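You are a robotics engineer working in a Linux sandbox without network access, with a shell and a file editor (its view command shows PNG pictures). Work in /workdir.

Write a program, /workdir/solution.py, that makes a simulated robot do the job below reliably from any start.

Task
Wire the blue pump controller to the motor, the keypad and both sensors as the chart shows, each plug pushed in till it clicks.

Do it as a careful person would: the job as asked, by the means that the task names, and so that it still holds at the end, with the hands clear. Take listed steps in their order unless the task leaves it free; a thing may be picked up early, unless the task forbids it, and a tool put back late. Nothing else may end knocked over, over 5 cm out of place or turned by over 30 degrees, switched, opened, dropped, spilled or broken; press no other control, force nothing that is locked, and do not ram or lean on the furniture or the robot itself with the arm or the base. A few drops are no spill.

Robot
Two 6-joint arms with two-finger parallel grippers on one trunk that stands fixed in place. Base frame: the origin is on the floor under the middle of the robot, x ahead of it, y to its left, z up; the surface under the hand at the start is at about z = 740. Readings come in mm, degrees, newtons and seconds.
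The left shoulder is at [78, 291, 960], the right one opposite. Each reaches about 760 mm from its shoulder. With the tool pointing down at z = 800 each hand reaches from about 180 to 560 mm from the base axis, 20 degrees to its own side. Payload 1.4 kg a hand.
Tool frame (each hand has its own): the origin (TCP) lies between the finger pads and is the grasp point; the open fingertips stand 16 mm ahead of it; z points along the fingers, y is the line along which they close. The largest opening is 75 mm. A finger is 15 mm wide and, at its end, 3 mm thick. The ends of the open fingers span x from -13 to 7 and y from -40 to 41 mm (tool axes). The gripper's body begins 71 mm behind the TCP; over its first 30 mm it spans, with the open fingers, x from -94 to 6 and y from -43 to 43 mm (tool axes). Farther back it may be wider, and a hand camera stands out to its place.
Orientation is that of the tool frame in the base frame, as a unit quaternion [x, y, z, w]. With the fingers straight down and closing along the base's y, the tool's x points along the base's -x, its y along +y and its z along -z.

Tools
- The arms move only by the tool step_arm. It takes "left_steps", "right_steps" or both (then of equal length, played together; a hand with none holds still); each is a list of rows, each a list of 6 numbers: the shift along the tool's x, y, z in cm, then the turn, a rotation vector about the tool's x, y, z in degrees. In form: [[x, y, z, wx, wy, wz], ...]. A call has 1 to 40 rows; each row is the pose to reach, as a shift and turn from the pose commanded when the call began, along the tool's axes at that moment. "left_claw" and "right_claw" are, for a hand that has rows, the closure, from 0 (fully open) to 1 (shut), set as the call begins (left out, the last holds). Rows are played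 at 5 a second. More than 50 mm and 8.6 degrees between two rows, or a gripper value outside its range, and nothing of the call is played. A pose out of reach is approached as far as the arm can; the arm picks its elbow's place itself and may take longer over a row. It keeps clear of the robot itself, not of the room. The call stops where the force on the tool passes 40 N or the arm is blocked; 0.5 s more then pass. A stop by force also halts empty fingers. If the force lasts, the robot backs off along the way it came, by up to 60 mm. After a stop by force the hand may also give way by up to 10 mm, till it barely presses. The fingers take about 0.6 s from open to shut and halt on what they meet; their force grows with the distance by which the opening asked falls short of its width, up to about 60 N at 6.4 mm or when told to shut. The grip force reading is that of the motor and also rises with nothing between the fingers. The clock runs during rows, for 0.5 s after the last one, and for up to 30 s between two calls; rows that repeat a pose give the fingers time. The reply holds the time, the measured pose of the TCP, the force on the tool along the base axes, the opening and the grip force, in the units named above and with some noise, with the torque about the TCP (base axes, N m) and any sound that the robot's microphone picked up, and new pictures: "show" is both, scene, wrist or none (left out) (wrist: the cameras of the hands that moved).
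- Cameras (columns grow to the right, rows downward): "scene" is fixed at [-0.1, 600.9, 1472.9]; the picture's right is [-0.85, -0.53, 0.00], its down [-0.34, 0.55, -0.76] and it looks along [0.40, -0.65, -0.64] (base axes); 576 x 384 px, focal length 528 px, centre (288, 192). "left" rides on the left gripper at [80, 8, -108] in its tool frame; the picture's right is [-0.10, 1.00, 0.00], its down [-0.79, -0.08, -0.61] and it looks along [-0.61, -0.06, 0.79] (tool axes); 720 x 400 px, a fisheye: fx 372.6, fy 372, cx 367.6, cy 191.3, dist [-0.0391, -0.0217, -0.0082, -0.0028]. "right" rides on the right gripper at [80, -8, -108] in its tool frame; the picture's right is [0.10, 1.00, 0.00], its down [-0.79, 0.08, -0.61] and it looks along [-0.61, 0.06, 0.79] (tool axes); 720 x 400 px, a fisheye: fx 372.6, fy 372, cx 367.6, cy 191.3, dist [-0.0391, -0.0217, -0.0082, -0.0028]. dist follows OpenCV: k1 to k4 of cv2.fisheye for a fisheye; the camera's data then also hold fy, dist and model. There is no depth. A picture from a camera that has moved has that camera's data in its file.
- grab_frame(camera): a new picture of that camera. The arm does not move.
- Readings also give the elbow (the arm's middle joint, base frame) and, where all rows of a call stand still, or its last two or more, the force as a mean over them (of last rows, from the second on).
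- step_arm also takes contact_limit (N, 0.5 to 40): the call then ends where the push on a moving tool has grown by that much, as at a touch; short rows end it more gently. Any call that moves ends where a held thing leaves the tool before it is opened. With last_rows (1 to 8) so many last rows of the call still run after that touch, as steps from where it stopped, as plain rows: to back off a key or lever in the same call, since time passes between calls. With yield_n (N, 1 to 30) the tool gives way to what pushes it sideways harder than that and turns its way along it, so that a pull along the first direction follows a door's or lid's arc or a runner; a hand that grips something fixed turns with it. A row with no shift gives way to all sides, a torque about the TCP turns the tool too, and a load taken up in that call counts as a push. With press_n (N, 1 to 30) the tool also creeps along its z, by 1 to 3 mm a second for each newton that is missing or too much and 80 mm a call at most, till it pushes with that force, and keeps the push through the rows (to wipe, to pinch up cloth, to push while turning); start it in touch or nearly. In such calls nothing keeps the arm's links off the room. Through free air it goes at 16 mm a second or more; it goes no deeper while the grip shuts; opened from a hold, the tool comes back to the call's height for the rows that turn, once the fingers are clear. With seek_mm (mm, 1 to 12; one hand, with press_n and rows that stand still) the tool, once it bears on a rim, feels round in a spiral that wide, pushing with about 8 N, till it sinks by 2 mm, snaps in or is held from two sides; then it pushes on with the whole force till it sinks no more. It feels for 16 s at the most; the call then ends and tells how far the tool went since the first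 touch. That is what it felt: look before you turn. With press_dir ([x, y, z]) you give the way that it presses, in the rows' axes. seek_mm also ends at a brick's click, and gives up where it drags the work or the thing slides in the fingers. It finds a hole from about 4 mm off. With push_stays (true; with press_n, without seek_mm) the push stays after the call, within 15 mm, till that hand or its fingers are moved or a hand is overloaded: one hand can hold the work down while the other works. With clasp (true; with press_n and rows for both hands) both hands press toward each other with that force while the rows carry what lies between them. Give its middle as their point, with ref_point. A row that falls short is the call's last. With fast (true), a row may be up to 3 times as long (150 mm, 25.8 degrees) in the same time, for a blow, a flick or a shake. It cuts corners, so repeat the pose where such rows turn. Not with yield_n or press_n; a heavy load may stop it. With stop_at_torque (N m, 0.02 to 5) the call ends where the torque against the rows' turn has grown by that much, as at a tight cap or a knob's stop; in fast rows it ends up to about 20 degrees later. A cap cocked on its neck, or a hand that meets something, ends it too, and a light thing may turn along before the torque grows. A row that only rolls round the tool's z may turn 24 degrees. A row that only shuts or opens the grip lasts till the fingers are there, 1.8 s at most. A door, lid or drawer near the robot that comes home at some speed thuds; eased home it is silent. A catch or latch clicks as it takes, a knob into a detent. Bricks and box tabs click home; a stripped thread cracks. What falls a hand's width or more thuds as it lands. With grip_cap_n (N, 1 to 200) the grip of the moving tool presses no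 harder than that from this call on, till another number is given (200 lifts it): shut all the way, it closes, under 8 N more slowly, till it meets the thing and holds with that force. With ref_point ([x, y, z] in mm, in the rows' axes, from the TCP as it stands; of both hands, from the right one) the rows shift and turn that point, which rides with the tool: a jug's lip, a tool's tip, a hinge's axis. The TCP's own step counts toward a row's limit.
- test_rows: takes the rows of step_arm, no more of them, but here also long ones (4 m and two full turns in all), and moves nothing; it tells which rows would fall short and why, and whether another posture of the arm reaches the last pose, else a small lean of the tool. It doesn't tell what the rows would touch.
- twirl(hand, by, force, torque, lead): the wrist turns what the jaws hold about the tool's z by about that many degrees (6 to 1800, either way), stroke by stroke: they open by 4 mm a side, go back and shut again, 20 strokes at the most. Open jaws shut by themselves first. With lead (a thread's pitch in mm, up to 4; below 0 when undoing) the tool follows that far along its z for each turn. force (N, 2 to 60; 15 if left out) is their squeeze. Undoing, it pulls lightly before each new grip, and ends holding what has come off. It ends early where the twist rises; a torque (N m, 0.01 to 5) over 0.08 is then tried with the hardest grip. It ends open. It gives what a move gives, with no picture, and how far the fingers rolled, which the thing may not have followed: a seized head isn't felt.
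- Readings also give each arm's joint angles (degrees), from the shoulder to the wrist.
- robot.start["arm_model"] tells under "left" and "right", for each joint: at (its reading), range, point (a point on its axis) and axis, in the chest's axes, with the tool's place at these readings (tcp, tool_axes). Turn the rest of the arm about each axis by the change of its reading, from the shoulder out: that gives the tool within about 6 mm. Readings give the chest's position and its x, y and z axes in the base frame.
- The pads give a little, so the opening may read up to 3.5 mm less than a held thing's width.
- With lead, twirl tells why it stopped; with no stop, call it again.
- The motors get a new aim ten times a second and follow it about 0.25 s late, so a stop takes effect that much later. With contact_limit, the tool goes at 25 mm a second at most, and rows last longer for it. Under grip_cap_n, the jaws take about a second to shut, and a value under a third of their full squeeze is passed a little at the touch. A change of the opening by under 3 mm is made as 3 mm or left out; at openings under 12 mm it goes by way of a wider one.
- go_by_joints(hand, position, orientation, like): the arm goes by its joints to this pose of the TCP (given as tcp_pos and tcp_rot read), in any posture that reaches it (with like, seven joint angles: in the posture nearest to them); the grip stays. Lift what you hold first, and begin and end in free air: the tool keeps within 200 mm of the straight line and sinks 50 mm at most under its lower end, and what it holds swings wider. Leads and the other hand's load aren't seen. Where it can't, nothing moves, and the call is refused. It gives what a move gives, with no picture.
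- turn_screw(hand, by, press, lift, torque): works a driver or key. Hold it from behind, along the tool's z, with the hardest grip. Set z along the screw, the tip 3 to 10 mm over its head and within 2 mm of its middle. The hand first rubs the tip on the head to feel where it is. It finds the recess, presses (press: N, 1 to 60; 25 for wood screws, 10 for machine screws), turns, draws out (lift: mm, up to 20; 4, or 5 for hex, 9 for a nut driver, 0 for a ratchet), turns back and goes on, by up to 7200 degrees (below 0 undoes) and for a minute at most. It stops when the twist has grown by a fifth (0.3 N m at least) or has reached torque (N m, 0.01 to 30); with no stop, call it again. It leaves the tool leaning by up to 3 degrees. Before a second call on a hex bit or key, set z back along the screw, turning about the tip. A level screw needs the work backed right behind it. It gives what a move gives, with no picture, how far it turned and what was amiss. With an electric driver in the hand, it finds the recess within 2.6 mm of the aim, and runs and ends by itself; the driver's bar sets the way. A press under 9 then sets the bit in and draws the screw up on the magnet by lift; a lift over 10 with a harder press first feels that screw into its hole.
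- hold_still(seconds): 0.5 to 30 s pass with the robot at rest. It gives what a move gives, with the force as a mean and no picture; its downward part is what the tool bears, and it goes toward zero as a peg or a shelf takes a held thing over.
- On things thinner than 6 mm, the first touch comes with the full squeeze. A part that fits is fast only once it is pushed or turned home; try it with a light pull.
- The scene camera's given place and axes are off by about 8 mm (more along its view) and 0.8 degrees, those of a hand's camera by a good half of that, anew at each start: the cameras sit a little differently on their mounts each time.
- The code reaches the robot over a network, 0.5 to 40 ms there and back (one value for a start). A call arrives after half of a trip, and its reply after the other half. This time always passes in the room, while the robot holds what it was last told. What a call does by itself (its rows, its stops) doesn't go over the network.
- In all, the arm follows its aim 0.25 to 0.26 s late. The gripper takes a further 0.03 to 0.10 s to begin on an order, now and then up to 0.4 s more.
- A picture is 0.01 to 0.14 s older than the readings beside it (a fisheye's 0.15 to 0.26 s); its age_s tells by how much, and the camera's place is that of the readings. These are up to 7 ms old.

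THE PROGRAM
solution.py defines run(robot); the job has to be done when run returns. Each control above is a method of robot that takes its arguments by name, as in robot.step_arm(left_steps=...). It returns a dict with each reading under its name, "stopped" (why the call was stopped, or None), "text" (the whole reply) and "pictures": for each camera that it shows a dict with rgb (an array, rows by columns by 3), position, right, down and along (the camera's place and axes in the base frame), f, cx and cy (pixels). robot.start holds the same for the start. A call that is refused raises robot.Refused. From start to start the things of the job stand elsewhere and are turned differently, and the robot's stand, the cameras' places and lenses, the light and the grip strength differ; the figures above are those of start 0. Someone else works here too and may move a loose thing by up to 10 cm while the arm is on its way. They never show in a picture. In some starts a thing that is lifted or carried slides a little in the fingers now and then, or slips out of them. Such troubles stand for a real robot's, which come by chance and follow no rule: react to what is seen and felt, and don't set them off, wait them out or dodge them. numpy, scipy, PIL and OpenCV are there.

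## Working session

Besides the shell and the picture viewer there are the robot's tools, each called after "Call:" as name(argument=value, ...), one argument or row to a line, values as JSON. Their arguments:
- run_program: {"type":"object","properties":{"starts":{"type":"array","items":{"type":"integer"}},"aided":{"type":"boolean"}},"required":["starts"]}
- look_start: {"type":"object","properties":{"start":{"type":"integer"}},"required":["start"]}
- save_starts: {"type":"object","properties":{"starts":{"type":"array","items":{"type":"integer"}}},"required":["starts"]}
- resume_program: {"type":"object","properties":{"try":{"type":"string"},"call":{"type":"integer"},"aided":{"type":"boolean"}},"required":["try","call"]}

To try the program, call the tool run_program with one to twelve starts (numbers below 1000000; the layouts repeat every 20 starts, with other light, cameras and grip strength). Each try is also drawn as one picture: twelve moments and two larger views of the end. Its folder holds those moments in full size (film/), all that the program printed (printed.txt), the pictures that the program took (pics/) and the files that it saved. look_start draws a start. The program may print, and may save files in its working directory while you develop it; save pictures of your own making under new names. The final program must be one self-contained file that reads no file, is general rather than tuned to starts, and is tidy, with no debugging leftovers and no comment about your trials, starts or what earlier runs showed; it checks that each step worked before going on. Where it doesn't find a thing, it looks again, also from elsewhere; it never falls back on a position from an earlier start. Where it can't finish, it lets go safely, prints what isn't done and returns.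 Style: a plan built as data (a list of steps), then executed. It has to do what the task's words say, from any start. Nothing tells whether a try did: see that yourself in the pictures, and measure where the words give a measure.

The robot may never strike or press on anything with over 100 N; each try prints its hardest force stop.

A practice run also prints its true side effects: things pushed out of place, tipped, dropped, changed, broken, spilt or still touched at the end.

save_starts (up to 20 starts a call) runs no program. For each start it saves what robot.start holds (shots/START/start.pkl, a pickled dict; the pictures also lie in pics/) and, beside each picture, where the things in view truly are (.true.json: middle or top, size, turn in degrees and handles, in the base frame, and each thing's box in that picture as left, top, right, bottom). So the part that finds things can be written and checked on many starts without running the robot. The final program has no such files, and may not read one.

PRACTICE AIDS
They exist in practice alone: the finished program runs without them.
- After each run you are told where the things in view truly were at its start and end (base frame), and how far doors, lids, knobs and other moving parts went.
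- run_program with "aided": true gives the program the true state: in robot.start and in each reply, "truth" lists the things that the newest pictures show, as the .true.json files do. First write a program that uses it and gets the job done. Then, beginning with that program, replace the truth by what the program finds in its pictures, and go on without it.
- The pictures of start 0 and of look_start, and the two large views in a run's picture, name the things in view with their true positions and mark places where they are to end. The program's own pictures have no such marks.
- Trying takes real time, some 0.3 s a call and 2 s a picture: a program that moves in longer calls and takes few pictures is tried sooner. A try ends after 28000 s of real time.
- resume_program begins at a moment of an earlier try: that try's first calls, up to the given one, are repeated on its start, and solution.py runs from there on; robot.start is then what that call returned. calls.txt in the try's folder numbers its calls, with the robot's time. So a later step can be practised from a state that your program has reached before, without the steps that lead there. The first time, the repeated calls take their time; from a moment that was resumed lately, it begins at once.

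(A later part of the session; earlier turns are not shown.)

View /workdir/start0/pics/000_scene.png

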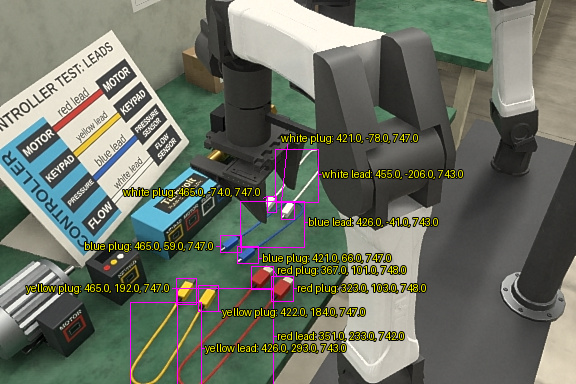

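View /workdir/tmp/maps.png

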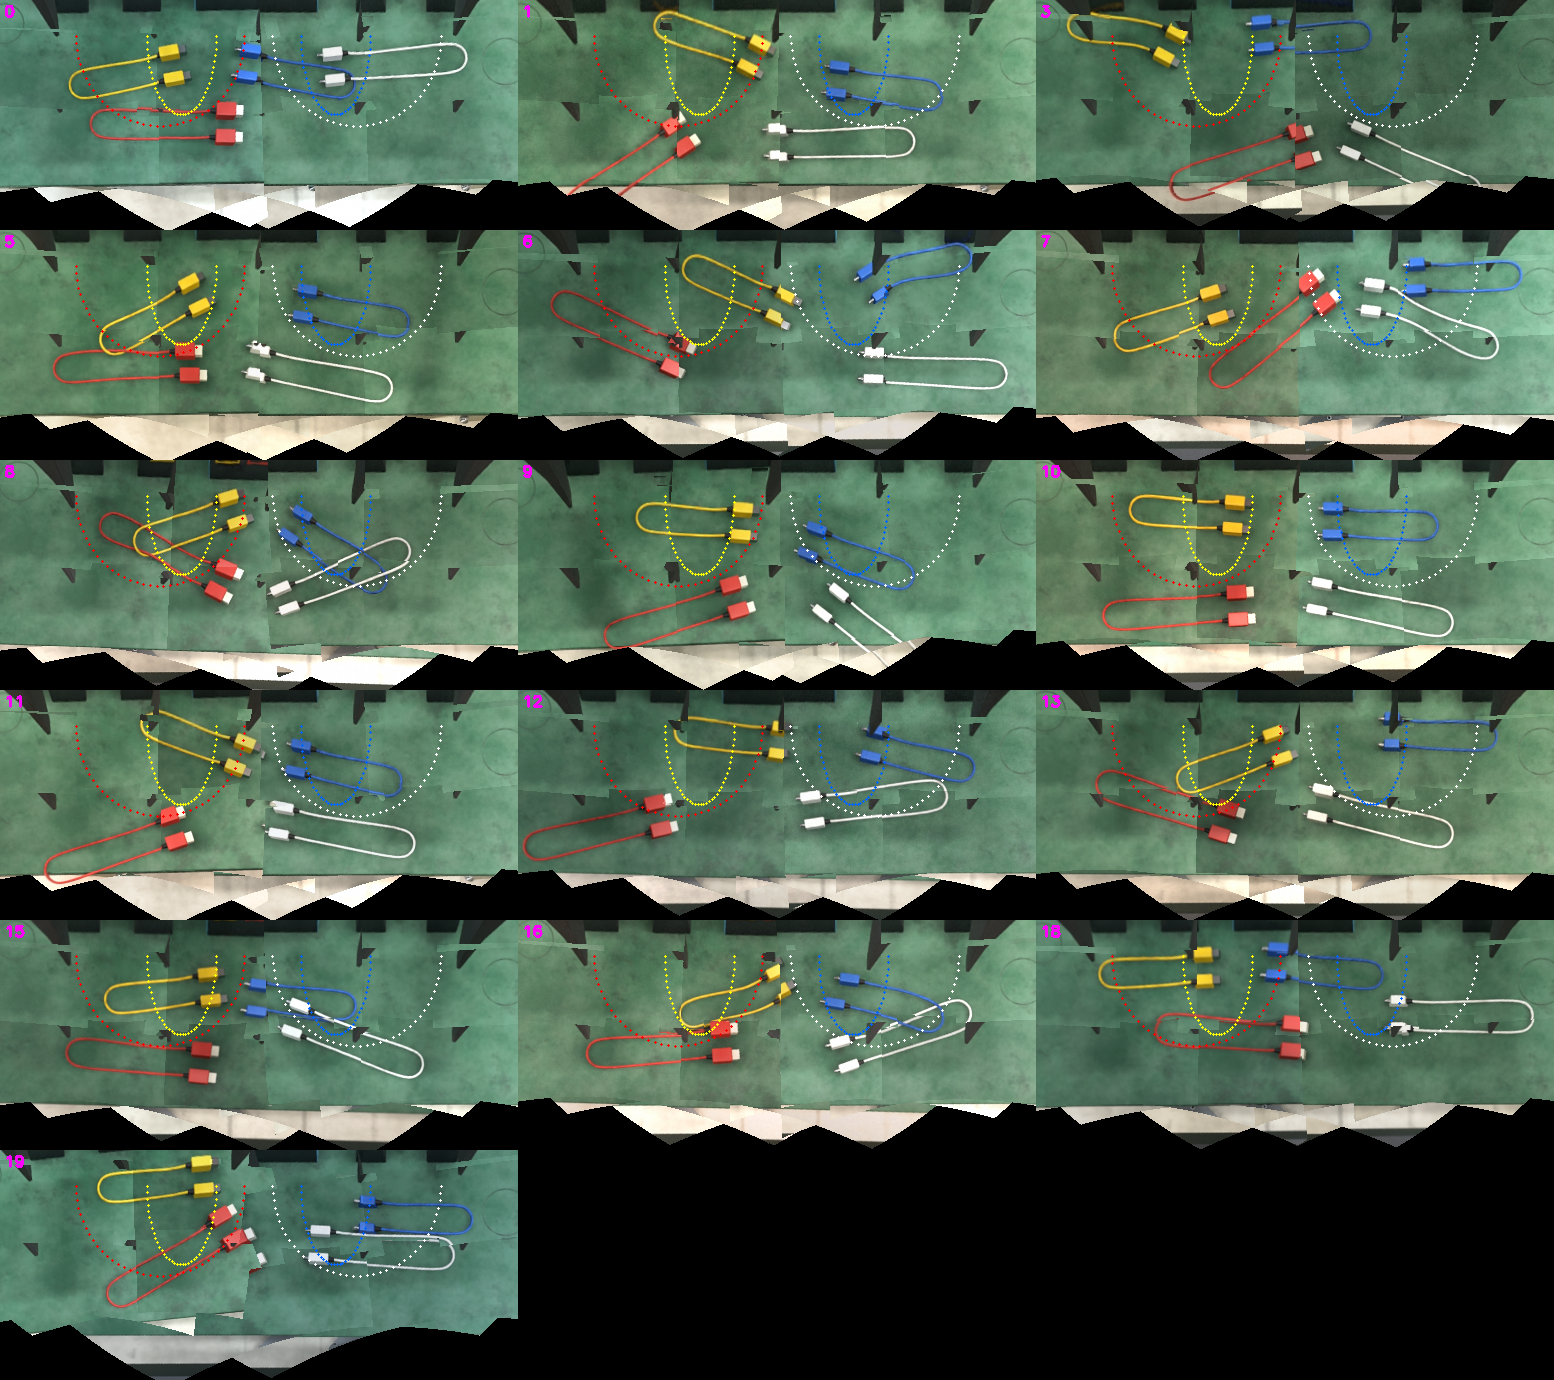

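```bash
cd /workdir && grep -v "look\|seen" runs/015_start1/out.txt | cut -c1-170 | head -150
```

```text
[0] STEP find the devices with the left hand
[7] {'motor': array([544.3 , 360.35,   0.04]), 'pressure sensor': array([ 544.49, -139.53,    0.12]), 'keypad': array([544.46, 240.38,   0.13]), 'controller': array([544.
[7] STEP find the devices with the right hand
[14] {'keypad': array([542.96, 229.7 ,  -0.99]), 'controller': array([539.02,  39.63,  -1.16]), 'flow sensor': array([ 532.89, -269.  ,   -0.95]), 'pressure sensor': arra
[14] STEP plug the yellow lead into the keypad
[16] pick yellow [473.75  65.04 748.02] -120 left 0 36 False
[18] hover 0.85 0.9 [ 1.84  0.33 -2.34  2.47  2.57  0.08] [473.12  63.28 745.69] -120
[19] hover 0.91 0.89 [-1.07  0.09  0.97  0.43 -0.33 -0.03] [473.73  64.17 747.97] -120
[28] miss [ 0.22  0.49 -0.31 -0.11  0.27  0.11]
[30] grip 0.65 [ 0.15 -0.25  0.6  -2.12  0.96 -0.05] 14.8 [-0.32 -0.29 10.75]
[30] set down [473.33  50.   747.  ] -80
[34] pick yellow [473.33  50.   747.  ] -80 left 35 36 False
[35] hover 0.9 0.85 [-0.24 -1.28 -0.21  0.16 -0.13 -3.29] [472.03  50.02 746.79] -83
[36] hover 0.91 0.81 [-1.02 -0.32  0.72 -1.16  0.38 -0.23] [471.6   51.   747.72] -84
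[44] miss [ 0.25 -1.   -0.17  0.23  0.05 -0.21]
[46] grip 0.92 [ 1.56 -1.53  0.24 -0.2   0.16 -0.11] 15.1 [-10.1    0.24  10.79]
[47] grip 0.8 [-1.92  0.11  0.66 -0.13  0.3  -0.6 ] 15.1 [-8.23  0.02 10.08]
[48] grip 0.84 [-0.87  0.01  0.38  0.19  0.55 -0.43] 15.1 [-7.45 -0.02  9.63]
[49] grip 0.77 [-0.04  0.01  0.06  0.42 -0.25  0.11] 15.1 [-7.37  0.06  9.61]
[50] feed 6 -6.8 [-18.83  -0.16  -1.14  -0.25   0.08  -0.01] ([508.0, 240.0, 782.0], -89.0, 91)
[51] feed 3 -3.2 [-15.24   0.67  -0.81   0.05   0.39  -0.09] ([511.0, 240.0, 783.0], -89.0, 91)
[52] feed 0 -0.3 [-12.32   0.42   0.34   0.15   0.31   0.07] ([514.0, 240.0, 784.0], -89.0, 91)
[53] feed -3 1.1 [-10.94   0.1    0.74  -0.17   0.5   -0.13] ([515.0, 240.0, 785.0], -89.0, 91)
[54] stroke 14 5.1 [-6.9  -0.04  0.31 -0.03 -0.53 -0.11] None 15.1 ([520.0, 240.0, 784.0], -89.0, 92)
[55] stroke 18 6.1 [-5.94 -0.49  0.7  -0.06 -0.27 -0.16] None 15.1 ([521.0, 240.0, 784.0], -89.0, 91)
[56] stroke 22 10.7 [-1.31 -0.68  1.01 -0.05 -0.83  0.03] snap 15.1 ([525.0, 240.0, 784.0], -89.0, 91)
[58] STEP plug the yellow lead into the controller
[59] pick yellow [410.43 128.45 748.56] -74 left 35 36 False
[60] hover 0.91 0.85 [ 0.48  0.6  -0.69  0.53  1.14  0.3 ] [411.13 128.15 747.86] -73
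[61] hover 0.91 0.81 [0.61 0.26 0.76 0.62 0.63 0.24] [411.55 127.64 747.76] -73
[64] miss [-0.19  0.37 -0.29  0.08 -0.04 -0.22]
[66] grip 0.92 [ 2.51  1.18  0.1   0.88 -0.84  0.25] 15.1 [-9.66  0.35 11.71]
[67] grip 0.79 [-1.61 -0.01  0.65  0.87  1.01 -0.86] 15.1 [-8.25  0.4  10.91]
[68] grip 0.79 [-0.72  0.09  0.32  0.1   0.36 -0.08] 15.1 [-7.59  0.32 10.54]
[69] grip 0.81 [-0.69  0.03  0.25 -0.01 -0.28  0.05] 15.1 [-6.85  0.3  10.33]
[70] feed 6 -7.3 [-19.33   0.34  -1.13  -0.15   0.23   0.31] ([507.0, 122.0, 783.0], -89.0, 91)
[71] feed 3 -2.8 [-14.84  -0.43   0.36   0.16   0.21  -0.4 ] ([511.0, 122.0, 785.0], -90.0, 91)
[72] feed 0 0.2 [-11.75   0.33  -0.47   0.04   0.02  -0.08] ([514.0, 122.0, 784.0], -90.0, 91)
[73] feed -3 0.2 [-11.75   0.63  -0.79   0.21   0.66  -0.06] ([514.0, 122.0, 783.0], -89.0, 90)
[74] stroke 14 3.1 [-8.89 -0.23  0.41 -0.11 -0.4  -0.09] None 15.1 ([517.0, 122.0, 784.0], -89.0, 91)
[75] stroke 18 4.7 [-7.28 -0.61  0.49 -0.15 -0.7  -0.03] None 15.1 ([519.0, 122.0, 784.0], -89.0, 92)
[76] stroke 22 5.4 [-6.63 -0.72  0.32 -0.   -0.6  -0.3 ] None 15.1 ([519.0, 122.0, 784.0], -90.0, 91)
[77] stroke 28 6.3 [-5.73 -0.91  0.43 -0.01 -0.49 -0.19] None 15.1 ([520.0, 122.0, 784.0], -90.0, 91)
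[78] stroke 32 7.2 [-4.81 -0.32  0.57  0.06 -0.39 -0.17] None 15.1 ([521.0, 122.0, 784.0], -89.0, 91)
[79] stroke 36 8.1 [-3.86 -0.42  0.55  0.12 -0.42 -0.23] None 15.1 ([522.0, 122.0, 784.0], -90.0, 91)
[80] stroke 36 9.0 [-3.05 -0.7   0.58  0.15 -0.49 -0.31] None 15.1 ([523.0, 122.0, 785.0], -90.0, 91)
[81] stroke -12 8.8 [-3.2  -0.84  0.68  0.06 -0.36 -0.26] None 15.1 ([523.0, 122.0, 785.0], -90.0, 91)
[82] stroke -16 -0.8 [-12.76   0.83  -5.06   0.17   1.63  -0.48] None 15.1 ([512.0, 122.0, 779.0], -90.0, 90)
[84] grip 0.77 [ 0.1   0.07 -0.07 -0.68 -0.93  0.54] 15.1 [-6.78  0.17 10.51]
[85] grip 0.81 [ 0.35 -0.1  -0.04  0.51 -0.2  -0.37] 15.1 [-7.09  0.32 10.57]
[86] feed 6 -8.4 [-20.37   1.04  -1.81  -0.06   0.52   0.17] ([505.0, 123.0, 783.0], -89.0, 90)
[87] feed 3 -1.1 [-13.07   1.11   1.17   0.23  -0.14   0.24] ([512.0, 123.0, 785.0], -89.0, 90)
[88] feed 0 -1.5 [-13.53   0.59  -0.9   -0.08   0.24  -0.03] ([512.0, 123.0, 784.0], -89.0, 90)
[89] feed -3 1.6 [-10.38   0.5    0.59   0.19   0.53  -0.16] ([515.0, 122.0, 785.0], -90.0, 90)
[90] stroke 14 6.4 [-5.57 -0.19  0.52 -0.   -0.79  0.06] None 15.1 ([520.0, 122.0, 784.0], -89.0, 91)
[91] stroke 18 7.0 [-5.02 -0.78  0.58 -0.01 -0.18 -0.23] None 15.1 ([520.0, 122.0, 785.0], -90.0, 91)
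[92] stroke 22 11.4 [-0.6  -1.47  0.26 -0.27 -0.98 -0.08] snap 15.1 ([525.0, 122.0, 785.0], -89.0, 91)
[94] STEP plug the blue lead into the pressure sensor
[96] pick blue [438.46 -63.24 747.29] 83 right 35 34 False
[97] hover 0.91 0.84 [ 2.32 -0.29 -1.24  0.69  0.7  -0.74] [439.05 -60.96 746.09] 82
[98] hover 0.9 0.84 [ 0.37 -0.21 -0.15  0.97  0.08  0.15] [439.3  -60.61 746.85] 82
[102] miss [ 0.42 -0.33 -0.01 -0.06  0.2  -0.1 ]
[104] grip 0.84 [ 1.9  -1.27 -0.93 -0.14 -2.15  1.29] 12.9 [-8.51 -0.49 12.66]
[105] grip 0.78 [-2.52 -0.16  1.08 -1.01  1.78  0.79] 13.2 [-6.35 -0.45 11.38]
[106] grip 0.74 [-1.9  -0.08  0.79 -0.45  0.52  0.37] 13.2 [-4.55 -0.42 10.54]
[107] grip 0.72 [-0.8   0.    0.37 -0.4   0.16  0.14] 12.9 [-3.78 -0.49 10.16]
[108] feed 6 -5.0 [-13.98   0.97  -0.25   0.09  -0.26  -0.11] ([510.0, -140.0, 783.0], -92.0, 91)
[109] feed 3 -4.0 [-12.95  -0.24  -1.06  -0.08   0.1   -0.09] ([512.0, -141.0, 783.0], -92.0, 91)
[110] feed 0 -0.7 [-9.73  1.4   0.68  0.38  0.63  0.48] ([515.0, -139.0, 785.0], -92.0, 90)
[111] feed -3 -0.4 [-9.4   1.26  0.86  0.25  0.87  0.34] ([515.0, -139.0, 785.0], -92.0, 90)
[112] stroke 14 3.2 [-5.83  1.11  0.77  0.32 -0.38  0.08] None 12.9 ([518.0, -139.0, 784.0], -92.0, 91)
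[113] stroke 18 3.8 [-5.18  1.29  0.57  0.18 -0.17  0.16] None 12.9 ([519.0, -139.0, 784.0], -92.0, 91)
[114] stroke 22 7.8 [-1.15  1.82  0.66  0.19 -1.02  0.08] snap 12.9 ([523.0, -139.0, 784.0], -92.0, 92)
[116] STEP plug the blue lead into the controller
[117] pick blue [425.35 -18.68 748.11] 53 right 35 34 False
[118] hover 0.91 0.83 [ 0.84 -0.23 -0.43  0.05  0.25  0.1 ] [426.03 -18.14 747.68] 53
[119] hover 0.9 0.85 [ 1.3   0.07  0.19  0.79 -0.04  0.09] [426.76 -17.06 747.19] 53
[129] miss [-1.16 -0.49 -0.04  0.11 -0.28  0.05]
[131] grip 0.84 [ 0.32  1.54  0.59 -0.53  0.24  1.53] 12.9 [-7.78 -0.66 10.82]
[132] grip 0.7 [-1.86 -0.15  0.68 -0.84  0.03  0.78] 12.9 [-5.93 -0.59 10.13]
[133] grip 0.7 [ 0.83  0.01 -0.45  0.12 -0.46 -0.34] 12.9 [-6.67 -0.62 10.64]
[134] grip 0.68 [ 0.01 -0.    0.07 -0.08 -0.16  0.19] 12.9 [-6.66 -0.6  10.59]
[135] feed 6 -5.8 [-14.78   0.63  -0.73  -0.01   0.04   0.19] ([507.0, -22.0, 785.0], -92.0, 90)
[136] feed 3 -3.6 [-12.63  -0.91  -1.88  -0.1    0.14   0.12] ([509.0, -24.0, 783.0], -92.0, 90)
[137] feed 0 0.2 [-8.82  0.02 -0.29 -0.07  0.1   0.15] ([513.0, -23.0, 785.0], -92.0, 90)
[138] feed -3 1.1 [-7.87  1.36  0.11  0.1   0.4   0.36] ([514.0, -21.0, 785.0], -92.0, 89)
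[139] stroke 14 4.6 [-4.35  3.18  0.43  0.58 -0.5   0.17] None 12.9 ([518.0, -21.0, 785.0], -92.0, 90)
[140] stroke 18 8.1 [-0.9   2.53 -0.06  0.6  -0.78 -0.03] None 12.9 ([522.0, -21.0, 785.0], -92.0, 90)
[141] stroke 22 10.3 [ 1.27  2.11  0.3   0.41 -0.53  0.19] snap 12.9 ([524.0, -21.0, 785.0], -92.0, 90)
[143] STEP plug the red lead into the motor
[145] pick red [337.56 248.32 747.48] -56 left 35 42 False
[146] hover 0.93 0.85 [2.76 3.02 0.62 1.62 6.66 2.28] [341.58 247.77 748.31] -54
[147] hover 0.91 0.88 [ 0.72  0.35  0.13 -0.23  0.17  0.09] [342.28 247.39 748.13] -54
[154] miss [ 1.32 -1.89 -0.7   0.36  0.34 -0.44]
[156] grip 0.9 [ 0.63  1.77  0.09  0.96 -0.05  0.92] 21.0 [-7.35  0.26  9.79]
[157] grip 0.85 [-1.3   0.16  0.61  0.2   0.28 -0.04] 21.0 [-6.09  0.13  9.15]
[158] grip 0.82 [-1.18  0.15  0.34 -0.25  1.14 -0.19] 21.0 [-5.09 -0.07  8.71]
[159] grip 0.78 [ 0.18  0.05 -0.14 -0.23 -0.06  0.1 ] 21.0 [-5.27 -0.15  8.86]
[160] feed 6 -0.6 [-12.59  -0.39   2.43  -0.02  -1.08   0.12] ([513.0, 359.0, 787.0], -90.0, 93)
[161] feed 3 -3.7 [-15.72   0.06  -0.63   0.15   0.14   0.  ] ([510.0, 359.0, 784.0], -90.0, 92)
[162] feed 0 -0.4 [-12.44  -0.56  -0.05  -0.24   0.22  -0.01] ([513.0, 359.0, 784.0], -90.0, 91)
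[163] feed -3 0.3 [-11.7   -0.07  -0.8    0.05   0.65   0.11] ([514.0, 359.0, 783.0], -90.0, 91)
[164] stroke 14 5.3 [-6.7   0.48  0.04  0.17 -0.8  -0.05] None 21.0 ([519.0, 360.0, 784.0], -90.0, 92)
[165] stroke 18 6.5 [-5.46  0.69  0.27  0.07 -0.16 -0.04] None 21.0 ([520.0, 360.0, 784.0], -90.0, 92)
[166] stroke 22 9.1 [-2.94  1.37  0.39  0.2  -0.49  0.01] None 21.0 ([523.0, 360.0, 784.0], -90.0, 92)
[167] stroke 28 11.0 [-0.98  1.82  0.2   0.17 -0.58  0.23] snap 21.0 ([525.0, 360.0, 784.0], -90.0, 92)
[169] STEP plug the red lead into the controller
[170] pick red [303.5  198.81 748.21] -81 left 35 42 False
[171] hover 0.92 0.86 [ 1.28  3.24 -0.21  0.91  2.24  0.3 ] [306.91 198.07 747.96] -80
[172] hover 0.92 0.87 [ 0.93  1.58  0.4  -0.47  0.04 -0.13] [308.63 197.42 748.4 ] -80
[176] miss [-0.24  0.02 -0.12  0.24  0.1  -0.  ]
[178] grip 0.91 [-1.2   0.46  1.03  0.59  0.95  0.45] 21.0 [-6.66  0.07  8.95]
[179] grip 0.77 [-2.09  0.26  0.55 -0.17  0.48 -0.23] 21.0 [-4.64 -0.23  8.36]
[180] grip 0.79 [ 0.87  0.02 -0.2   0.22 -0.31  0.33] 21.0 [-5.47 -0.18  8.6 ]
[181] grip 0.84 [ 0.19 -0.11 -0.07  0.18  0.14 -0.18] 21.0 [-5.68 -0.07  8.66]
[182] feed 6 -8.3 [-20.31   1.46  -1.48   0.08   0.39  -0.14] ([506.0, 75.0, 783.0], -91.0, 91)
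[183] feed 3 -2.3 [-14.28   0.94   0.13   0.22   0.09   0.01] ([512.0, 75.0, 785.0], -91.0, 91)
[184] feed 0 0.0 [-11.97   0.27  -0.02   0.1    0.05   0.06] ([514.0, 74.0, 784.0], -91.0, 92)
[185] feed -3 0.3 [-11.71   0.71   0.12  -0.09   0.3   -0.05] ([514.0, 74.0, 784.0], -91.0, 91)
[186] stroke 14 3.8 [-8.24  0.33  0.13 -0.04 -0.58 -0.08] None 21.0 ([518.0, 74.0, 784.0], -91.0, 92)
[187] stroke 18 4.4 [-7.63  0.37  0.33 -0.02 -0.53 -0.15] None 21.0 ([519.0, 74.0, 784.0], -91.0, 92)
[188] stroke 22 4.9 [-7.09  0.29  0.18  0.13 -0.38 -0.41] None 21.0 ([519.0, 74.0, 784.0], -91.0, 92)
[189] stroke 28 5.3 [-6.67  0.07  0.15  0.06 -0.41 -0.32] None 21.0 ([520.0, 74.0, 784.0], -91.0, 92)
[190] stroke 32 6.2 [-5.81  0.1   0.48  0.2  -0.08 -0.38] None 21.0 ([521.0, 74.0, 784.0], -91.0, 92)
[191] stroke 36 7.8 [-4.2   0.22  0.4   0.16 -0.47 -0.54] None 21.0 ([522.0, 74.0, 784.0], -91.0, 92)
[192] stroke 36 8.5 [-3.55  0.97  0.62  0.06 -0.35 -0.48] None 21.0 ([523.0, 75.0, 784.0], -91.0, 91)
[193] stroke -12 8.6 [-3.45  0.74  0.57 -0.04 -0.3  -0.32] None 21.0 ([523.0, 74.0, 784.0], -91.0, 91)
[194] stroke -16 7.5 [-4.5   1.14  0.79  0.05  0.1  -0.16] None 21.0 ([521.0, 74.0, 785.0], -91.0, 91)
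[195] stroke -20 -0.3 [-12.26   2.74  -4.86   0.35   1.6   -0.24] None 21.3 ([513.0, 73.0, 780.0], -92.0, 98)
[197] grip 0.73 [ 1.27 -0.18  0.46 -1.12 -8.29 -1.43] 21.3 [-5.69 -0.21  9.11]
[198] grip 0.84 [ 0.92 -0.11 -0.5  -0.02 -0.15  0.04] 21.3 [-6.59 -0.1   9.63]
[199] feed 6 -7.4 [-19.41   0.83  -0.83   0.     0.43   0.05] ([505.0, 74.0, 784.0], -90.0, 91)
[200] feed 3 -4.6 [-16.57   1.9    0.12   0.39   0.21   0.14] ([508.0, 75.0, 785.0], -90.0, 91)
[201] feed 0 -0.0 [-12.04  -0.07   0.45   0.01   0.21  -0.12] ([512.0, 74.0, 785.0], -90.0, 91)
[202] feed -3 1.1 [-10.87   1.94  -1.6    0.19   0.34  -0.05] ([513.0, 75.0, 783.0], -90.0, 91)
[203] stroke 14 6.4 [-5.64  0.04 -0.33 -0.3  -1.03  0.16] None 21.0 ([519.0, 74.0, 784.0], -90.0, 93)
[204] stroke 18 7.1 [-4.95 -0.09 -0.07  0.02 -0.3  -0.12] None 21.0 ([520.0, 74.0, 784.0], -90.0, 92)
[205] stroke 22 9.8 [-2.23 -0.49  0.12  0.05 -0.84  0.01] None 21.0 ([523.0, 74.0, 784.0], -90.0, 92)
[206] stroke 28 11.5 [-0.53 -0.84  0.08 -0.33 -0.6  -0.46] snap 21.0 ([525.0, 74.0, 784.0], -90.0, 92)
[208] STEP plug the white lead into the flow sensor
[210] pick white [333.27  40.94 748.89] 92 right 35 34 False
[211] hover 0.91 0.81 [ 0.48 -2.6  -0.45 -0.16  0.78 -0.37] [335.84  41.51 748.38] 91
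[212] hover 0.88 0.76 [1.09 0.07 1.29 0.99 0.43 0.14] [335.74  42.6  748.29] 92
[221] miss [-0.51 -0.33 -0.59 -0.01 -0.18  0.08]
[223] grip 0.79 [ 1.06  1.78  1.17 -0.38  0.86  1.71] 13.2 [-8.92 -0.28 10.54]
[224] grip 0.74 [ 0.16 -0.01 -0.08 -0.28 -0.31  0.01] 13.2 [-9.02 -0.31 10.67]
[225] grip 0.79 [-0.81 -0.01 -0.07 -0.28 -1.17  0.05] 13.2 [-7.99 -0.35 10.91]
[226] grip 0.81 [ 0.04 -0.01  0.06  0.08  0.04  0.04] 13.2 [-8.04 -0.33 10.84]
[227] feed 6 -7.1 [-16.05  -0.75  -1.71  -0.11   0.43   0.09] ([505.0, -261.0, 784.0], -91.0, 89)
[228] feed 3 -3.1 [-12.06  -0.27  -1.     0.05   0.24  -0.28] ([509.0, -261.0, 784.0], -91.0, 90)
```

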